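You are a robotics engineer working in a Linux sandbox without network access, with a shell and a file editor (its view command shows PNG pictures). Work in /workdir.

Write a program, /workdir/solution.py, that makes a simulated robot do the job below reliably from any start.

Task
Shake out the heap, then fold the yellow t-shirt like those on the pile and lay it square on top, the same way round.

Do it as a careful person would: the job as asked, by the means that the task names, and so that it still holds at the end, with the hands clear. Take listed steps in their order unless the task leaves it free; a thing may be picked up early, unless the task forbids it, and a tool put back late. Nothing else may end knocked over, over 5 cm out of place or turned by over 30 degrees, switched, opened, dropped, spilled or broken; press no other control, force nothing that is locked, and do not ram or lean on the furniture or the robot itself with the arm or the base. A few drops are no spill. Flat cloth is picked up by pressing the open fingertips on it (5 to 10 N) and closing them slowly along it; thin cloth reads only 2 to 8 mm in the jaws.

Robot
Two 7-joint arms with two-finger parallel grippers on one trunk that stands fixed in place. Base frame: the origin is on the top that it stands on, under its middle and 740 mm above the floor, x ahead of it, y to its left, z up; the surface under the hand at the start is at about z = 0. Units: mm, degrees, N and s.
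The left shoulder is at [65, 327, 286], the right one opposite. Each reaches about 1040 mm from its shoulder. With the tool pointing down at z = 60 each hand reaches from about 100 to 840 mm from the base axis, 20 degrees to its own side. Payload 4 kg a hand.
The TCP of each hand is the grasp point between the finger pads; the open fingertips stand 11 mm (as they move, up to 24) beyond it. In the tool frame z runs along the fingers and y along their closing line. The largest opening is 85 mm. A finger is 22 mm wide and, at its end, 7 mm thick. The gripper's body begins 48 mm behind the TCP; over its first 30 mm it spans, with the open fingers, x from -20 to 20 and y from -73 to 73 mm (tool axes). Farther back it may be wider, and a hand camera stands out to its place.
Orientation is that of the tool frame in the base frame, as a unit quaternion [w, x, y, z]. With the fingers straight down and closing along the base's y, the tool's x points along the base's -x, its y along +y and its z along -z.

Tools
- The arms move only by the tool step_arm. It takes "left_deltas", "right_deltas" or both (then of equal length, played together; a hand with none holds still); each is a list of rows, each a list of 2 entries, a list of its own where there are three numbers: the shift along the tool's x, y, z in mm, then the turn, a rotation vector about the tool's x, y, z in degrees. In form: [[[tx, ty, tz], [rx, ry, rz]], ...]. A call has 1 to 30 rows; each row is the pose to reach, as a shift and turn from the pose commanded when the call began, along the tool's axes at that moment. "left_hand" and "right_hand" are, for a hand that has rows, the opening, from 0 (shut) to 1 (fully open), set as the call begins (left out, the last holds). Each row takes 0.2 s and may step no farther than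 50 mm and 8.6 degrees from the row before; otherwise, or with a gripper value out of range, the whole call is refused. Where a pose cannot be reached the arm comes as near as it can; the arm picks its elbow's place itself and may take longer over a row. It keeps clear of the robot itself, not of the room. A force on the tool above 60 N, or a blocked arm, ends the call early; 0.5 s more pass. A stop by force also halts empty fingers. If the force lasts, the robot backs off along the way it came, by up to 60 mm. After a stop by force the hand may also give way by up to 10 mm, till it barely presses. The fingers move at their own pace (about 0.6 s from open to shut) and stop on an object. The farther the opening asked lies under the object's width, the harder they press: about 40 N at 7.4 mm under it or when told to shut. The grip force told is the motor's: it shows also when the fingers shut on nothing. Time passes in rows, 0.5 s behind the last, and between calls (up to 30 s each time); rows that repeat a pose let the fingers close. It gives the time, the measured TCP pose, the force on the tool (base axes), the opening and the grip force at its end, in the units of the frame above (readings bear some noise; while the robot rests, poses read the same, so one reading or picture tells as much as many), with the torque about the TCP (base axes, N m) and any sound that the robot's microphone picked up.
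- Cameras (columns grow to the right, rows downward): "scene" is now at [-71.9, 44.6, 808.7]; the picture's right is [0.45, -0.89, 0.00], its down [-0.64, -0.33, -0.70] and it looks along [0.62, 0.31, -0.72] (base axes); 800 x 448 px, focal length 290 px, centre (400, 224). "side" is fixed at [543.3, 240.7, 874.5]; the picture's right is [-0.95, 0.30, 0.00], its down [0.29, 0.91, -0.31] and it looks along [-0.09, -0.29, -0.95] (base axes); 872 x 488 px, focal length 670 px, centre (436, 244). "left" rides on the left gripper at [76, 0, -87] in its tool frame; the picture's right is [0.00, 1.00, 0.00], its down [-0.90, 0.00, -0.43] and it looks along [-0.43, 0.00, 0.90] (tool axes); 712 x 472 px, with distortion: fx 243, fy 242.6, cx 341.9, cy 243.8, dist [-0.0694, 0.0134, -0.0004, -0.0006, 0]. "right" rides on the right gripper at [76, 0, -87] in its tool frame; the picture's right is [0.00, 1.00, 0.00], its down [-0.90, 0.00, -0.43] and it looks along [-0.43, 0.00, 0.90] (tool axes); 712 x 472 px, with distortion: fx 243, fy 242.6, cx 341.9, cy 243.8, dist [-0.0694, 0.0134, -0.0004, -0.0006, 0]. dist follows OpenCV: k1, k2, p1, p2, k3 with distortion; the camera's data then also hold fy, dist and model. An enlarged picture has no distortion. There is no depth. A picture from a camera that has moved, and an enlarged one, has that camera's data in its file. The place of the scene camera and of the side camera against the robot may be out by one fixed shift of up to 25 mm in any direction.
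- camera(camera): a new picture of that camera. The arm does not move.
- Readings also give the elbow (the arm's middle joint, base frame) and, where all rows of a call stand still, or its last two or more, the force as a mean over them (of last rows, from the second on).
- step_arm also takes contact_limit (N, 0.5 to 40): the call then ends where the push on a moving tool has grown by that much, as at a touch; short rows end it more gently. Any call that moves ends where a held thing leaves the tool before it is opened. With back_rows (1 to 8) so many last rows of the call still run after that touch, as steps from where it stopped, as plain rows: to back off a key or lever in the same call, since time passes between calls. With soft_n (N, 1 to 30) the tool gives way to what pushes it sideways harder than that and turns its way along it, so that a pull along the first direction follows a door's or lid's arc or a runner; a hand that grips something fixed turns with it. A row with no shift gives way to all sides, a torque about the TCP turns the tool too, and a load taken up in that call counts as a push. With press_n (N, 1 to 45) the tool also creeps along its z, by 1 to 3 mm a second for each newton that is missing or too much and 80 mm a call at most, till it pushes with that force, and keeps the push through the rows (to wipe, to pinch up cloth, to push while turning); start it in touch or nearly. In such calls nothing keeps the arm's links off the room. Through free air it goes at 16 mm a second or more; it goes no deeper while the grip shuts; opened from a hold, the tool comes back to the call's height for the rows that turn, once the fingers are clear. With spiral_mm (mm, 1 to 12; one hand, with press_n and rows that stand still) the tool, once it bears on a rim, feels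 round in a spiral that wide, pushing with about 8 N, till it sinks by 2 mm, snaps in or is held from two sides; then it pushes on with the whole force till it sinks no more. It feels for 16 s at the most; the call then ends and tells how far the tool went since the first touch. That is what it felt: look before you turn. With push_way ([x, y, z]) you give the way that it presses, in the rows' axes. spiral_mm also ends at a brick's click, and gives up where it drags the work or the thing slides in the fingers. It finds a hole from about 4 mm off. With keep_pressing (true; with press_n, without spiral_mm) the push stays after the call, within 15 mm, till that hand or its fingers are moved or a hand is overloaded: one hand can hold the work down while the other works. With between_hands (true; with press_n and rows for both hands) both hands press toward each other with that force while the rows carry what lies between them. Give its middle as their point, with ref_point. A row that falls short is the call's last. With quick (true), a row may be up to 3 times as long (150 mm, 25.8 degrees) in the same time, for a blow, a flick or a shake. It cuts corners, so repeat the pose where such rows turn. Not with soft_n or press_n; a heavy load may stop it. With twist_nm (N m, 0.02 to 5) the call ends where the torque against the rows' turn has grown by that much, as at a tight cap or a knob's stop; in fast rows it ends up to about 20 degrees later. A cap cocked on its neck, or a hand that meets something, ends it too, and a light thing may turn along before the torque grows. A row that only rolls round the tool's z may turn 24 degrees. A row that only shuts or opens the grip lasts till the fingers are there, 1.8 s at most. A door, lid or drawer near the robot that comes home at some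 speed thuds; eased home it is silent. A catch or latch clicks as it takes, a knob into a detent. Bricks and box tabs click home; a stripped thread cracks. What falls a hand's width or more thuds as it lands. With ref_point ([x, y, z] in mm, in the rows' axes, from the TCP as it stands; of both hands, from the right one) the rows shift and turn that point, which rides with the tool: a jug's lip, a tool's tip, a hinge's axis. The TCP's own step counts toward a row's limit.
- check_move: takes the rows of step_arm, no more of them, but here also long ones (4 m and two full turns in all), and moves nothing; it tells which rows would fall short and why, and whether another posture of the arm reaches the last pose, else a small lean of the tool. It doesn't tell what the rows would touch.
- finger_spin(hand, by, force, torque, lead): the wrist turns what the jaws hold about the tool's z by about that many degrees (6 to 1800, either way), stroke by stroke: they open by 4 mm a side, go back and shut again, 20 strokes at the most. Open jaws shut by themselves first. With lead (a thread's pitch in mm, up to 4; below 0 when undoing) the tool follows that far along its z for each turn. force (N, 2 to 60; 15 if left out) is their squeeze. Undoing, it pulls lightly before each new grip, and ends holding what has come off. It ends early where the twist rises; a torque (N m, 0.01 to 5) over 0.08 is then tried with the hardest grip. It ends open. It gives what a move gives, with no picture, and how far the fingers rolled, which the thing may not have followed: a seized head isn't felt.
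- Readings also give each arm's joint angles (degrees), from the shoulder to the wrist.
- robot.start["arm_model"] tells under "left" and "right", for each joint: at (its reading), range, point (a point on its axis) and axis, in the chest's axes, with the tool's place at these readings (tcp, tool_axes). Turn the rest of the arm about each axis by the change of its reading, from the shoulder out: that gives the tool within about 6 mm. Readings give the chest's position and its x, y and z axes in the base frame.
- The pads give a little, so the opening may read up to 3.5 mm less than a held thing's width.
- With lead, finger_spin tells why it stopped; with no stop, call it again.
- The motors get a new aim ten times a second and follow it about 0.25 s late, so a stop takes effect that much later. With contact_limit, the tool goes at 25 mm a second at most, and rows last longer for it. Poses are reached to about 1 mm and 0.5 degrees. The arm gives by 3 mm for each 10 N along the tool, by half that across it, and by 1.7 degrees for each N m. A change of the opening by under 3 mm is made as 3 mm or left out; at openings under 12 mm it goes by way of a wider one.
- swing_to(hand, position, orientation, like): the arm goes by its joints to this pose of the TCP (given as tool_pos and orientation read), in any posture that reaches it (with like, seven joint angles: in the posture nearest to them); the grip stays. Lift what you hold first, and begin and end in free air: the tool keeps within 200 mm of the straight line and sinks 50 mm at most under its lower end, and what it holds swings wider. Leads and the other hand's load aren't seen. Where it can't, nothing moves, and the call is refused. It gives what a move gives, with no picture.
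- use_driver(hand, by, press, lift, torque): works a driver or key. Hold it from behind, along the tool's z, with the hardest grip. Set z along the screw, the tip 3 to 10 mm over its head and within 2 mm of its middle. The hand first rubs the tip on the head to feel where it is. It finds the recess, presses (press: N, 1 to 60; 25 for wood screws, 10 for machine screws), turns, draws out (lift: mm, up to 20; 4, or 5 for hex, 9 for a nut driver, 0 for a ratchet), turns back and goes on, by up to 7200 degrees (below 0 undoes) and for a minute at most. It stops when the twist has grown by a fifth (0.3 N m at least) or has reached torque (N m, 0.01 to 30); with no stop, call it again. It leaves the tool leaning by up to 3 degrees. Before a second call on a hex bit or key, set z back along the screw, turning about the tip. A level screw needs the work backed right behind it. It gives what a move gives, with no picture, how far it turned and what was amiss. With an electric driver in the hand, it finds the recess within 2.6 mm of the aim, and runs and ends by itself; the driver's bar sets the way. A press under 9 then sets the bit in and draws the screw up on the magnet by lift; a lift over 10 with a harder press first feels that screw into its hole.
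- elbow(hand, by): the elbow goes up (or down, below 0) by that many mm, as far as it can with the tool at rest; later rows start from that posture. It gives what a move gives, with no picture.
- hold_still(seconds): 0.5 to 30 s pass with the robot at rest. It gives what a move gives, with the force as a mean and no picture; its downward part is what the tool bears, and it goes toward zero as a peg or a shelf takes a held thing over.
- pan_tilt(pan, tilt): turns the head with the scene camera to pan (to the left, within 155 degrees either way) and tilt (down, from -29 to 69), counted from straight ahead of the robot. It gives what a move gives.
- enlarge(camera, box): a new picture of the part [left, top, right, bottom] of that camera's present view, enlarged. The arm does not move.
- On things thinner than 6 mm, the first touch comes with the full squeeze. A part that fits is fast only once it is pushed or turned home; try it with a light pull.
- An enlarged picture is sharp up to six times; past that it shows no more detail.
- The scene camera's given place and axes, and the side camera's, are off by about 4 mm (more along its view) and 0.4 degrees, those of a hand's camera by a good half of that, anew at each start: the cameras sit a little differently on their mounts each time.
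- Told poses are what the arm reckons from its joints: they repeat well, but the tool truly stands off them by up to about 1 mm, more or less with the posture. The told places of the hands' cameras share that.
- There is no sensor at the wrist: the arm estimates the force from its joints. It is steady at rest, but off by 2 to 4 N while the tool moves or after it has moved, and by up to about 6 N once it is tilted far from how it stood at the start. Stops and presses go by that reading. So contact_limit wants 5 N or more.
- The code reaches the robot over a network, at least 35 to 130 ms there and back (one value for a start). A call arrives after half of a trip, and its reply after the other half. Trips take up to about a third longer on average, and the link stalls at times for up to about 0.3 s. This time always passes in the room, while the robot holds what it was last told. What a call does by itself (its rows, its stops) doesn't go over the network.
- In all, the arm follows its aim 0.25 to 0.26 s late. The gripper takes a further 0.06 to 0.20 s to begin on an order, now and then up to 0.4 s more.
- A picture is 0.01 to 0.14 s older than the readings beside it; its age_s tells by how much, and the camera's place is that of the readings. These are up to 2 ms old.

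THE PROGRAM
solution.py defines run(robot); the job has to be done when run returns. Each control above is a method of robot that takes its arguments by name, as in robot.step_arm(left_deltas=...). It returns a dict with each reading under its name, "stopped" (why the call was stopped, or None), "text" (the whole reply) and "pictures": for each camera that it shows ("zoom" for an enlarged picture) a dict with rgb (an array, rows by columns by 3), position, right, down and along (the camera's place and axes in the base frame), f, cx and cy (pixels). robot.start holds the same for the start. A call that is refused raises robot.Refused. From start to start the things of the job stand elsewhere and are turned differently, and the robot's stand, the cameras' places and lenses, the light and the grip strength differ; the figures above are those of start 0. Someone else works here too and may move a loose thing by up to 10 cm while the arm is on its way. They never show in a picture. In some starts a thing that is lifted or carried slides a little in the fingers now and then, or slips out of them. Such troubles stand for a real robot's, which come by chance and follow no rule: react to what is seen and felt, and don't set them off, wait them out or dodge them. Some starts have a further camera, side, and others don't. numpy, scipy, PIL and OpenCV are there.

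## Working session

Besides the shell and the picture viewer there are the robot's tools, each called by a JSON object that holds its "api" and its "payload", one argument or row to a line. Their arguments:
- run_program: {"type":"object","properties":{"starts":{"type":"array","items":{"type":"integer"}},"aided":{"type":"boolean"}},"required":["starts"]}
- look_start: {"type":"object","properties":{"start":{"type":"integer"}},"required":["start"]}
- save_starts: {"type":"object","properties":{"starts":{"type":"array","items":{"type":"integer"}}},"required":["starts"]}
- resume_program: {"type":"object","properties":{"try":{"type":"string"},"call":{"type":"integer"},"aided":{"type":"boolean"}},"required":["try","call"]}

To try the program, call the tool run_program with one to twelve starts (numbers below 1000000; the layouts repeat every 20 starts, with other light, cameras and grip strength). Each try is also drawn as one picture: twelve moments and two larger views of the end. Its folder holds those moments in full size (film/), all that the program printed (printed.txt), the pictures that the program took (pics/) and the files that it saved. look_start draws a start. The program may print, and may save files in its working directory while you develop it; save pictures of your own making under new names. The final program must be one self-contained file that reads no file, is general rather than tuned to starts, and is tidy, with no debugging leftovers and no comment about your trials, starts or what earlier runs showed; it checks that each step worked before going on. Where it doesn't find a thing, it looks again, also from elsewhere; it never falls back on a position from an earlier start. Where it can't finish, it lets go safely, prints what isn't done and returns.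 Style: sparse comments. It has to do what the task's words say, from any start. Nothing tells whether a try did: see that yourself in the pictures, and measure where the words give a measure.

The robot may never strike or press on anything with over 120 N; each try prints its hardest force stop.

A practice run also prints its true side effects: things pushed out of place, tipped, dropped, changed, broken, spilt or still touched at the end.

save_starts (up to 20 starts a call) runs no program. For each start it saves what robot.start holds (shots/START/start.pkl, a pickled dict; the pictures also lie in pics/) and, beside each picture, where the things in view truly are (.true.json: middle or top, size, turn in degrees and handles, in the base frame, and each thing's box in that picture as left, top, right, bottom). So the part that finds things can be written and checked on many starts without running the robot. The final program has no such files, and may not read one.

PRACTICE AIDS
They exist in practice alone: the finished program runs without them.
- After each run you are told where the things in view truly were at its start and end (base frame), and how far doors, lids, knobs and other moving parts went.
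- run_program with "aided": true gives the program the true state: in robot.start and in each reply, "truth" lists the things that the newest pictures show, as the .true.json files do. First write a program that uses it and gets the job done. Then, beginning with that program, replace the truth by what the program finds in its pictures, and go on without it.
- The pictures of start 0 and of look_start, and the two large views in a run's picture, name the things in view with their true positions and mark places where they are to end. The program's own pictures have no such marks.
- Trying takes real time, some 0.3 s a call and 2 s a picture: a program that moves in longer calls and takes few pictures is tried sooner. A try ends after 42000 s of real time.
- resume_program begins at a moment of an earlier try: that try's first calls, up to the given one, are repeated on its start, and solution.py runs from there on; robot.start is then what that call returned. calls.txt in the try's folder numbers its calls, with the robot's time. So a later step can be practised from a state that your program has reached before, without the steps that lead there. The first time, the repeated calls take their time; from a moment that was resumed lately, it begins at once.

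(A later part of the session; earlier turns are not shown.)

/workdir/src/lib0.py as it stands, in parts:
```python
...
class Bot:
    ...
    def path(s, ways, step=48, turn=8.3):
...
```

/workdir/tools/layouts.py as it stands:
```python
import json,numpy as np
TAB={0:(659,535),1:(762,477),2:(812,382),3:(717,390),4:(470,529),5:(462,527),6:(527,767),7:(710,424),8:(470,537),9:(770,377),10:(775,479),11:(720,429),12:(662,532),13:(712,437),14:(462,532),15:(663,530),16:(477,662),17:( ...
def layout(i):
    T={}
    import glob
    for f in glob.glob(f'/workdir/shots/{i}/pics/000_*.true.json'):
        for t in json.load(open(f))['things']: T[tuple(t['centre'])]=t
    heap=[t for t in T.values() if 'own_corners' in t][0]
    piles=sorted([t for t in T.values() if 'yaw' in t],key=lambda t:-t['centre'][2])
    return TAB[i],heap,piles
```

```bash
cd /workdir && cat > tools/t_lay.py <<'E'
import sys; sys.path[:0]=['/workdir','/workdir/tools']
from layouts import layout
import numpy as np
for i in range(20):
    (a,b),heap,piles=layout(i); p=piles[0]
    print(i,(a,b),'heap',np.round(heap['centre']),'pile',np.round(p['centre']),'collar',round(p['yaw']+90),len(piles),p.get('size'))
E
python3 tools/t_lay.py; cat runs/007_start0/log.txt | cut -c1-200 | head -120
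```

```text
0 (659, 535) heap [623.  85.  35.] pile [329. 371.  31.] collar 149 2 [215.0, 244.0, 21.0]
1 (762, 477) heap [666. 207.  35.] pile [354. 420.  31.] collar 140 2 [215.0, 244.0, 21.0]
2 (812, 382) heap [638. 301.  35.] pile [350. 575.  31.] collar 125 2 [215.0, 244.0, 21.0]
3 (717, 390) heap [537. 203.  35.] pile [267. 421.  31.] collar 117 2 [215.0, 244.0, 21.0]
4 (470, 529) heap [469. -51.  35.] pile [188. 134.  31.] collar 108 2 [215.0, 244.0, 21.0]
5 (462, 527) heap [412. -22.  35.] pile [219. 154.  31.] collar 129 2 [215.0, 244.0, 21.0]
6 (527, 767) heap [ 393. -457.   35.] pile [ 583. -187.   31.] collar 55 2 [215.0, 244.0, 21.0]
7 (710, 424) heap [527. 269.  35.] pile [282. 391.  31.] collar 127 2 [215.0, 244.0, 21.0]
8 (470, 537) heap [480. -55.  35.] pile [214. 202.  31.] collar 137 2 [215.0, 244.0, 21.0]
9 (770, 377) heap [518. 326.  35.] pile [315. 524.  31.] collar 130 2 [215.0, 244.0, 21.0]
10 (775, 479) heap [660. 170.  35.] pile [364. 379.  31.] collar 111 2 [215.0, 244.0, 21.0]
11 (720, 429) heap [532. 274.  35.] pile [283. 461.  31.] collar 114 2 [215.0, 244.0, 21.0]
12 (662, 532) heap [566. 164.  35.] pile [331. 280.  31.] collar 115 2 [215.0, 244.0, 21.0]
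13 (712, 437) heap [557. 192.  35.] pile [296. 412.  31.] collar 105 2 [215.0, 244.0, 21.0]
14 (462, 532) heap [468. -64.  35.] pile [215. 146.  31.] collar 141 2 [215.0, 244.0, 21.0]
15 (663, 530) heap [580.  90.  35.] pile [308. 315.  31.] collar 127 2 [215.0, 244.0, 21.0]
16 (477, 662) heap [ 229. -511.   35.] pile [ 447. -184.   31.] collar 48 2 [215.0, 244.0, 21.0]
17 (462, 537) heap [500. -57.  35.] pile [234. 157.  31.] collar 143 2 [215.0, 244.0, 21.0]
18 (708, 382) heap [490. 256.  35.] pile [347. 447.  31.] collar 139 2 [215.0, 244.0, 21.0]
19 (815, 332) heap [554. 319.  35.] pile [286. 562.  31.] collar 123 2 [215.0, 244.0, 21.0]
  #1 t=7.4 work/survey swing_to L[330. 330. 444.] F[-1. -1.  0.] w85.2 q[ 3. -6.  2. 87.  0. 99. -0.]  
  #2 t=15.2 work/survey swing_to R[ 330. -330.  444.] F[-0.  1.  0.] w85.2 q[-2. -6. -1. 87. -0. 99.  0.]  
  #3 t=16.6 work/survey pan_tilt  
  #4 camera scene truth [[676, 146, 2], [643, 75, 1], [535, 133, 1], [717, 88, 3]] [525, 44, 2] 0.18 128.0
  #5 t=18.3 work/survey 1 L[297. 304. 474.] F[-0.  0.  1.] w85.2 q[  5. -10.  -0.  85.  -0. 104.   1.] R[ 297. -303.  474.] F[-1.  2. -0.] w85.2 q[  1. -10.  -4.  85.  -1. 103.   1.]  
  #6 camera left truth [[676, 146, 2], [643, 75, 1], [535, 133, 1], [717, 88, 3]] [525, 44, 2] 0.18 128.0
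  #7 camera right truth [[676, 146, 2], [643, 75, 1], [535, 133, 1], [717, 88, 3]] [525, 44, 2] 0.18 128.0
  #8 t=20.6 work/survey 3 L[558. 218. 476.] F[-0. -1. -0.] w85.2 q[ 11.  25.  -4.  44.   2. 103.  -1.] R[ 557. -218.  476.] F[ 1.  2. -0.] w85.2 q[  9.  24.  -8.  45.   4. 103.  -2.]  
  #9 camera left truth [[676, 146, 2], [643, 75, 1], [535, 133, 1], [717, 88, 3]] [525, 44, 2] 0.18 128.0
  #10 camera right truth [[676, 146, 2], [643, 75, 1], [535, 133, 1], [717, 88, 3]] [525, 44, 2] 0.18 128.0
pile [332. 365.] 148 [196. 221.] 36.0 collar hand left [(np.float64(15.7), array([ 360., -200.]), 42), (np.float64(3.4), array([ 280., -150.]), 51)]
  #11 t=25.5 work/take_heap 4 L[323. 480. 402.] F[-2. -1. -0.] w85.2 q[-15.  -2.  14.  91.   0.  91.  -0.] R[572.  48. 355.] F[-1.  2.  2.] w85.2 q[ 33.  46. -12.  29.   9. 100.  -2.]  
  #12 camera right truth [[676, 146, 2], [643, 75, 1], [535, 133, 1], [717, 88, 3]] [525, 44, 2] 0.18 128.0
  #13 t=26.6 work/take_heap 2 R[623.  84. 197.] F[-0.  1.  2.] w85.2 q[ 34.  60. -10.  28.   9.  88.  -2.]  
  #14 t=28.6 work/take_heap 3 R[622.  86.  81.] F[-0.  0.  1.] w60.5 q[ 34.  68. -10.  32.   9.  81.  -3.]  
  #15 t=30.2 work/take_heap 1 R[624.  84.  87.] F[-1.  1.  1.] w12.8 q[ 34.  68. -10.  31.   9.  81.  -3.]  
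  #16 t=32.0 work/take_heap 1 R[623.  84. 125.] F[-0.  1. -0.] w4.8 q[ 34.  66. -10.  29.   9.  85.  -2.]  
  #17 t=34.5 work/take_tail 6 L[318. 481. 404.] F[-0.  0. -2.] w85.2 q[-16.  -2.  14.  91.   0.  91.   0.] R[500.  39. 424.] F[ 0.  0. -2.] w4.8 q[ 36.  38. -11.  32.   8. 106.  -1.]  
  #18 camera scene truth [[473, 74, 175], [536, 78, 274], [427, 18, 182], [523, 114, 107]] [501, -38, 164] 0.12 431.0
  #19 t=38.1 work/take_tail 10 R[ 268. -168.  133.] F[-0.  2.  1.] w4.8 q[ 24.  12. -16. 133.   6.  35.  -2.]  
  #20 camera scene truth [[324, -42, 2], [343, -118, 38], [297, -106, 1], [446, 35, 12]] [388, -152, 3] 0.24 142.0
  #21 t=39.9 work/take_tail 5 L[397.  37. 281.] F[-1.  1. -1.] w85.2 q[ 24.  18. -23.  92.   8.  66.  -8.]  
  #22 camera scene truth [[324, -42, 2], [343, -118, 38], [297, -106, 1], [446, 35, 12]] [388, -152, 3] 0.24 142.0
  #23 camera left truth [[324, -42, 2], [343, -118, 38], [297, -106, 1], [446, 35, 12]] [388, -152, 3] 0.24 142.0
   sight 1 [426. -27.]
  #24 t=42.0 take_tail/pinch 6 L[435.  16. 181.] F[-3.  0.  1.] w50.5 q[ 55.  32.  24.  90. -15.  61. -69.]  
  #25 t=43.6 take_tail/pinch 5 L[434.  17.  30.] F[-1.  1. -1.] w50.5 q[ 52.  45.  19.  99. -21.  40. -64.]  
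  #26 t=44.6 take_tail/pinch 2 L[435.  17.  24.] F[-1.  1.  0.] w50.5 q[ 52.  46.  19.  98. -21.  40. -64.]  
  #27 t=46.1 take_tail/pinch 3 L[436.  16.  26.] F[-2. -0.  8.] w4.5 q[ 51.  46.  18.  98. -21.  39. -64.]  
  #28 t=46.9 take_tail/pinch 1 L[432.  19.  28.] F[-0.  0. -2.] w4.0 q[ 52.  45.  19.  99. -21.  40. -64.]  
  #29 camera scene truth [[323, -42, 2], [341, -113, 36], [297, -106, 1], [449, 31, 24]] [389, -151, 3] 0.23 142.0
  #30 t=48.2 work/release 1 R[ 268. -169.  132.] F[-0.  2.  1.] w36.0 q[ 23.  12. -16. 133.   6.  35.  -2.]  
  #31 t=49.4 work/release 3 R[ 269. -169.  225.] F[-0.  1. -1.] w36.0 q[ 21.   0. -17. 123.   0.  57.   4.]  
  #32 t=53.9 take_ends/take_tail 18 L[ 286. -158.  641.] F[-0.  0. -0.] w4.0 q[ 61.  20. -11.  27.   6. 100.  68.] R[ 320. -479.  404.] F[-1.  1. -0.] w85.2 q[-11.  -2.  18.  91.   1.  92.  -1.]  
  #33 camera scene truth [[299, -226, 270], [322, -214, 103], [252, -155, 131], [270, -176, 641]] [252, -221, 382] 0.11 644.0
  #34 t=58.4 take_ends/take_tail 15 L[625. 161. 191.] F[-1. -0. -1.] w4.0 q[ 12.  44.  -8.  63.   6.  73. 115.]  
  #35 camera scene truth [[520, -14, 16], [413, -76, 2], [366, -106, 10], [609, 145, 185]] [574, 40, 2] 0.26 192.0
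  #36 t=60.8 take_ends/take_tail 5 R[ 288. -163.  283.] F[0. 1. 0.] w85.2 q[ 17.  -6. -17. 116.  -2.  63.   4.]  
  #37 camera scene truth [[520, -14, 16], [413, -76, 2], [366, -106, 10], [609, 145, 185]] [574, 40, 2] 0.26 192.0
  #38 camera right truth [[520, -14, 16], [413, -76, 2], [366, -106, 10], [609, 145, 185]] [574, 40, 2] 0.26 192.0
   sight 2 [361. -99.]
  #39 t=62.3 take_tail/pinch 2 R[368. -89. 180.] F[-1.  0.  0.] w50.0 q[ 23.  21. -19. 107.   9.  53.  -2.]  
  #40 t=64.5 take_tail/pinch 4 R[369. -87.  30.] F[-1.  0.  0.] w50.0 q[ 30.  38. -12. 116.  17.  27.  -9.]  
  #41 t=65.5 take_tail/pinch 2 R[369. -89.  25.] F[-0.  1.  1.] w50.0 q[ 29.  39. -12. 116.  17.  27.  -9.]  
  #42 t=67.3 take_tail/pinch 3 R[369. -87.  26.] F[-2.  2.  7.] w4.0 q[ 29.  38. -12. 117.  17.  26.  -9.]  
  #43 t=68.1 take_tail/pinch 1 R[368. -91.  30.] F[-0.  0. -1.] w3.5 q[ 29.  38. -12. 116.  17.  28.  -9.]  
  #44 camera scene truth [[520, -14, 16], [410, -72, 2], [360, -101, 11], [609, 145, 184]] [574, 39, 2] 0.25 192.0
  #45 t=71.8 spread/hang 8 L[330. 148. 418.] F[-1.  0. -0.] w4.0 q[30.  2. -4. 84.  0. 94. 23.] R[ 534. -167.  419.] F[-2.  1.  1.] w3.5 q[  2.  32. -39.  49.  20. 105.  92.]  
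  #46 camera scene truth [[337, 145, 35], [523, -126, 41], [541, -176, 399], [343, 128, 412]] [491, 43, 269] 0.23 422.0
  #47 t=75.7 spread/hang 5 L[293. 204. 419.] F[ 1. -3. -2.] w4.0 q[26. -7. -1. 92. -1. 94. 29.] R[ 568. -221.  419.] F[-3.  5. -0.] w3.5 q[ -2.  35. -38.  43.  22. 108. 100.] STOP stopped in row 4 (le
  #48 camera scene truth [[344, 146, 64], [507, -127, 66], [576, -231, 399], [306, 184, 413]] [460, 26, 363] 0.15 420.0
  #49 t=78.9 spread/hang 10 L[300. 192. 419.] F[-1. -2.  1.] w4.0 q[26. -5. -3. 90.  0. 95. 27.] R[ 560. -209.  419.] F[-0.  2. -2.] w3.5 q[ -1.  33. -37.  45.  21. 106.  98.]  
  #50 camera scene truth [[342, 152, 53], [492, -139, 54], [569, -220, 398], [313, 172, 412]] [446, 19, 308] 0.14 419.0
  #51 t=80.8 spread/hang 3 L[291. 207. 418.] F[ 2. -3. -2.] w4.0 q[25. -7. -2. 93. -0. 94. 29.] R[ 569. -224.  418.] F[-3.  5.  0.] w3.5 q[ -2.  35. -37.  43.  21. 107. 101.] STOP stopped in row 2 (le
span 498
  #52 t=82.2 spread/lay 4 L[494. 330. 388.] F[-1. -4. -1.] w4.0 q[ 8. 17. 12. 72. -4. 92. 60.] R[756. -92. 387.] F[-3.  6.  0.] w3.5 q[ 12.  48. -32.  27.  28.  83.  98.]  
  #53 t=85.5 spread/lay 13 L[159. 107.  34.] F[ 0. -1.  4.] w4.0 q[ 64.  30.  -2. 138.   5.  17. -15.] R[ 427. -309.   32.] F[-2.  4. -0.] w3.5 q[-18.  39. -29. 121.  38.  29.  84.]  
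  #54 camera scene truth [[453, 240, 3], [633, -37, 10], [436, -318, 13], [172, 87, 25]] [347, -41, 8] 0.72 33.0
  #55 t=86.9 spread/release 1 L[154. 108.  33.] F[ 0. -1.  1.] w36.0 q[ 65.  30.  -3. 139.   5.  17. -15.] R[ 427. -309.   34.] F[-1.  1.  0.] w36.5 q[-17.  39. -29. 120.  38.  30.  84.]  
  #56 t=88.1 spread/release 3 L[133.  94. 127.] F[-2.  0. -1.] w36.0 q[ 70.  10.  -2. 136.   0.  33. -16.] R[ 404. -322.  127.] F[-0.  1. -0.] w36.5 q[-30.  26. -42. 120.  26.  43.  95.]  
  #57 t=91.3 look/view 7 L[306. 139. 425.] F[-2.  1. -0.] w85.2 q[54. -5. 14. 90.  2. 89. -2.] R[ 441. -148.  425.] F[-0.  2. -0.] w85.2 q[29. 10.  4. 74. -1. 90.  1.]  
  #58 camera left truth [[457, 249, 2], [616, -44, 10], [380, -291, 12], [119, 116, 42]] [336, -17, 6] 0.73 42.0
  #59 camera right truth [[457, 249, 2], [616, -44, 10], [380, -291, 12], [119, 116, 42]] [336, -17, 6] 0.73 42.0
   sight 3 [430.  -9.]
shirt fit 0.9 (array([234., 333.]), array([-234.,  333.])) [-18.  36.   0.]
   flat 1.0 0.8 0.71
hems [array([622., -49.]), array([459., 243.])] [101.7, 0.1]
  #60 t=94.5 spread_by_hem/pinch 6 L[448. 220. 264.] F[-2.  1. -0.] w37.5 q[36. 16. 26. 97. -7. 69. 53.] R[595. -44. 264.] F[-0.  2.  1.] w38.5 q[ 43.  47.  42.  50. -29.  92. -74.]  
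  #61 t=96.3 spread_by_hem/pinch 6 L[448. 217.  28.] F[ 0. -1.  0.] w37.5 q[ 28.  39.  18. 115. -22.  30.  65.] R[596. -46.  27.] F[-1.  1.  1.] w38.5 q[ 45.  60.  36.  70. -36.  61. -66.]  
  #62 t=97.3 spread_by_hem/pinch 2 L[449. 217.  25.] F[-1. -1.  2.] w37.5 q[ 27.  39.  16. 116. -23.  28.  67.] R[594. -44.  25.] F[-1.  0.  4.] w38.5 q[ 45.  60.  37.  70. -36.  60. -67.]  
  #63 t=99.0 spread_by_hem/pinch 3 L[450. 218.  26.] F[-0. -1.  8.] w8.0 q[ 28.  39.  17. 115. -22.  29.  65.] R[597. -45.  27.] F[-1. -0.  7.] w3.5 q[ 45.  60.  36.  70. -36.  61. -66.]  
  #64 t=101.0 spread_by_hem/pinch 1 L[446. 218.  31.] F[-2. -1. -4.] w3.5 q[ 28.  38.  17. 115. -22.  31.  66.] R[593. -45.  29.] F[-1.  0.  0.] w3.5 q[ 45.  60.  36.  70. -36.  62. -66.]  
  #65 camera scene truth [[444, 245, 4], [605, -47, 1], [395, -293, 12], [129, 126, 42]] [349, -14, 6] 0.7 42.0
  #66 camera left truth [[444, 245, 4], [605, -47, 1], [395, -293, 12], [129, 126, 42]] [349, -14, 6] 0.7 42.0
  #67 camera right truth [[444, 245, 4], [605, -47, 1], [395, -293, 12], [129, 126, 42]] [349, -14, 6] 0.7 42.0
  #68 t=104.3 spread/hang 8 L[381. 125. 521.] F[-4.  0. -1.] w3.5 q[ 51.   7.  23.  60.  -4. 106.  25.] R[ 543. -107.  521.] F[-1.  1. -0.] w3.5 q[ 41.  27.  42.  36. -24. 107. -68.]  
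  #69 camera scene truth [[378, 149, 490], [567, -106, 497], [621, -123, 142], [419, 151, 135]] [492, 18, 64] 0.13 511.0
  #70 t=106.6 spread/hang 7 L[366. 144. 522.] F[ 1. -4. -1.] w3.5 q[ 51.   4.  23.  64.  -2. 106.  24.] R[ 559. -127.  521.] F[-3.  5. -0.] w3.5 q[ 37.  28.  41.  34. -25. 108. -66.] STOP stopped in r
  #71 camera scene truth [[365, 168, 491], [584, -127, 496], [598, -124, 140], [386, 164, 137]] [455, -1, 73] 0.1 515.0
  #72 t=110.6 spread/hang 10 L[375. 134. 522.] F[-2.  1. -0.] w3.5 q[ 49.   5.  21.  62.  -2. 106.  24.] R[ 551. -116.  522.] F[-1.  2. -1.] w3.5 q[ 39.  27.  41.  35. -23. 107. -68.]  
  #73 camera scene truth [[373, 158, 491], [577, -118, 496], [599, -112, 137], [366, 171, 135]] [489, 21, 66] 0.12 513.0
  #74 t=112.3 spread/hang 7 L[366. 144. 522.] F[-0. -2. -0.] w3.5 q[ 50.   3.  21.  64.  -2. 105.  24.] R[ 559. -125.  521.] F[-1.  5. -2.] w3.5 q[ 36.  28.  40.  34. -24. 108. -66.] STOP stopped in r
  #75 camera scene truth [[365, 168, 491], [583, -125, 496], [586, -127, 139], [378, 158, 135]] [446, -5, 72] 0.11 515.0
span 315
  #76 t=114.0 spread/lay 5 L[602. 308. 492.] F[ 0. -2. -1.] w3.5 q[ 12.  30.  28.  34. -17. 108.  59.] R[780.  40. 486.] F[-2.  6.  1.] w3.2 q[ 36.  44.  36.  30. -32.  64. -72.]  
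  #77 camera scene truth [[603, 334, 462], [813, 44, 475], [880, 69, 117], [651, 376, 114]] [772, 229, 48] 0.21 483.0
  #78 t=118.1 spread/lay 16 L[197.  10.  33.] F[1. 0. 2.] w3.5 q[ 76.  34.  12. 125. -17.  22.   4.] R[ 383. -248.   34.] F[-2.  3.  1.] w3.2 q[ 33.  34.  25. 129. -37.  23. -30.]  
  #79 camera scene truth [[193, 36, 7], [403, -253, 4], [662, -105, -71], [427, 270, 7]] [635, 118, 2] 0.85 27.0
  #80 t=120.2 spread/release 1 L[198.   7.  33.] F[-0.  0. -0.] w35.5 q[ 75.  34.  11. 124. -17.  23.   5.] R[ 384. -247.   32.] F[-2.  2. -0.] w36.5 q[ 34.  35.  26. 128. -36.  25. -31.]  
  #81 t=121.5 spread/release 3 L[177.  -7. 128.] F[ 0. -0. -2.] w35.5 q[ 87.  22.  21. 119. -11.  41.  -5.] R[ 363. -263.  127.] F[0. 0. 0.] w36.5 q[ 44.  19.  41. 128. -20.  39. -43.]  
  #82 t=124.1 look/view 6 L[513. 114. 423.] F[-0.  0. -2.] w84.8 q[ 46.  24.  38.  58. -16.  96.  11.] R[ 313. -111.  424.] F[-1.  2.  0.] w84.8 q[65. -2. 24. 88.  1. 89. -1.]  
  #83 camera left truth [[193, 26, 16], [391, -257, 16], [663, -105, -72], [426, 270, 7]] [635, 118, 2] 0.88 25.0
  #84 camera right truth [[193, 26, 16], [391, -257, 16], [663, -105, -72], [426, 270, 7]] [635, 118, 2] 0.88 25.0
   sight 4 [467.   9.]
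shirt fit 0.96 (array([153.,  42.]), array([-153.,   18.])) [-18.  -6.   4.]
   flat 1.0 0.99 0.91
   ink 0.106
sides True [[7.7, 4.4], [17.0, 1.3]]
  #85 t=127.1 take_edge/pinch 4 L[656. -56. 264.] F[-1.  0. -0.] w38.5 q[ 44.  56.  45.  31. -37.  89. -56.] R[ 379. -248.  265.] F[-1.  1.  0.] w38.5 q[ 54.   6.  45. 110.  -5.  66.  26.]  
  #86 t=129.7 take_edge/pinch 6 L[660. -60.  28.] F[-3. -1.  1.] w38.5 q[ 42.  76.  42.  29. -40.  81. -57.] R[ 377. -249.   28.] F[-0.  2.  2.] w38.5 q[ 32.  35.  24. 130. -37.  22.  57.]  
  #87 t=130.7 take_edge/pinch 2 L[660. -59.  25.] F[-3. -2.  4.] w38.5 q[ 42.  76.  42.  30. -40.  81. -57.] R[ 378. -249.   27.] F[-1.  0.  4.] w38.5 q[ 31.  35.  23. 129. -37.  22.  57.]  
  #88 t=132.5 take_edge/pinch 3 L[651. -44.  26.] F[-1. -2.  6.] w3.2 q[ 44.  73.  42.  38. -40.  77. -53.] R[ 369. -233.   28.] F[0. 0. 9.] w3.5 q[ 34.  34.  23. 130. -37.  22.  54.]  
  #89 t=133.3 take_edge/pinch 1 L[648. -41.  28.] F[-1. -1. -0.] w3.2 q[ 44.  72.  42.  39. -40.  77. -53.] R[ 366. -233.   34.] F[0. 1. 0.] w3.5 q[ 35.  33.  24. 131. -36.  22.  54.]  
  #90 camera scene truth [[194, 24, 15], [363, -235, 28], [680, -92, -39], [426, 269, 7]] [637, 114, 2] 0.85 37.0
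  #91 camera left truth [[194, 24, 15], [363, -235, 28], [679, -92, -39], [426, 269, 7]] [637, 114, 2] 0.85 37.0
  #92 camera right truth [[194, 24, 15], [363, -235, 28], [679, -92, -39], [426, 269, 7]] [637, 114, 2] 0.85 37.0
  #93 t=136.6 fold_first_side/hang 8 L[551.  91. 474.] F[-2.  1.  2.] w3.2 q[ 43.  34.  51.  36. -31. 110. -64.] R[ 354. -155.  474.] F[-0.  2. -0.] w3.5 q[ 60.   5.  35.  71.  -3. 105.  25.]  
  #94 camera scene truth [[330, -95, 136], [352, -159, 469], [581, 86, 362], [552, 80, 34]] [608, 144, 304] 0.15 478.0
  #95 t=139.0 fold_first_side/hang 7 L[568. 116. 473.] F[-4. -1.  0.] w3.2 q[ 40.  34.  50.  36. -31. 109. -61.] R[ 333. -180.  475.] F[ 1.  3. -1.] w3.5 q[ 62.  -0.  33.  76.   0. 104.  23.] STOP sto
  #96 camera scene truth [[299, -127, 137], [331, -183, 469], [578, 74, 370], [528, 85, 37]] [606, 159, 296] 0.13 478.0
  #97 t=142.5 fold_first_side/hang 10 L[559. 107. 476.] F[-2. -1.  0.] w3.2 q[ 41.  33.  49.  36. -30. 109. -63.] R[ 342. -169.  474.] F[-1.  1. -0.] w3.5 q[ 58.   2.  31.  74.  -1. 104.  24.]  
  #98 camera scene truth [[347, -128, 131], [340, -172, 468], [568, 87, 363], [522, 95, 34]] [617, 138, 296] 0.12 477.0
  #99 t=144.5 fold_first_side/hang 6 L[571. 117. 470.] F[-4. -4.  1.] w3.2 q[ 38.  34.  48.  36. -30. 108. -61.] R[ 329. -185.  474.] F[ 2.  4. -0.] w3.5 q[ 58.  -1.  30.  77.   0. 104.  23.] STOP sto
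  #100 camera scene truth [[286, -132, 139], [327, -188, 469], [578, 73, 370], [503, 96, 39]] [601, 157, 293] 0.16 478.0
span 375
  #101 t=146.3 fold_first_side/lay 4 L[765. -48. 439.] F[-0.  0. -1.] w3.2 q[ 38.  47.  43.  28. -39.  71. -69.] R[ 560. -324.  444.] F[-1.  2.  0.] w3.5 q[ 19.  29.  42.  47. -20. 108.  64.]  
  #102 t=149.8 fold_first_side/lay 14 L[421. 233.  33.] F[-1. -1.  0.] w3.2 q[ 40.  39.  36. 122. -44.  32. -22.] R[206. -32.  33.] F[-0.  0.  3.] w3.5 q[ 79.  34.  19. 128. -28.  22.  16.]  
  #103 camera scene truth [[380, -210, 2], [204, -34, 28], [486, 172, 10], [725, -40, 3]] [576, 203, 2] 0.77 36.0
  #104 t=151.6 fold_first_side/turn_over 5 L[468. 192.  34.] F[-3. -1.  5.] w3.2 q[ 44.  44.  38. 110. -41.  41. -32.] R[253. -72.  34.] F[-1.  2.  4.] w3.5 q[ 64.  33.  16. 130. -27.  20.  27.]  
  #105 camera scene truth [[380, -209, 2], [252, -75, 28], [489, 164, 6], [725, -40, 3]] [577, 203, 2] 0.71 37.0
```

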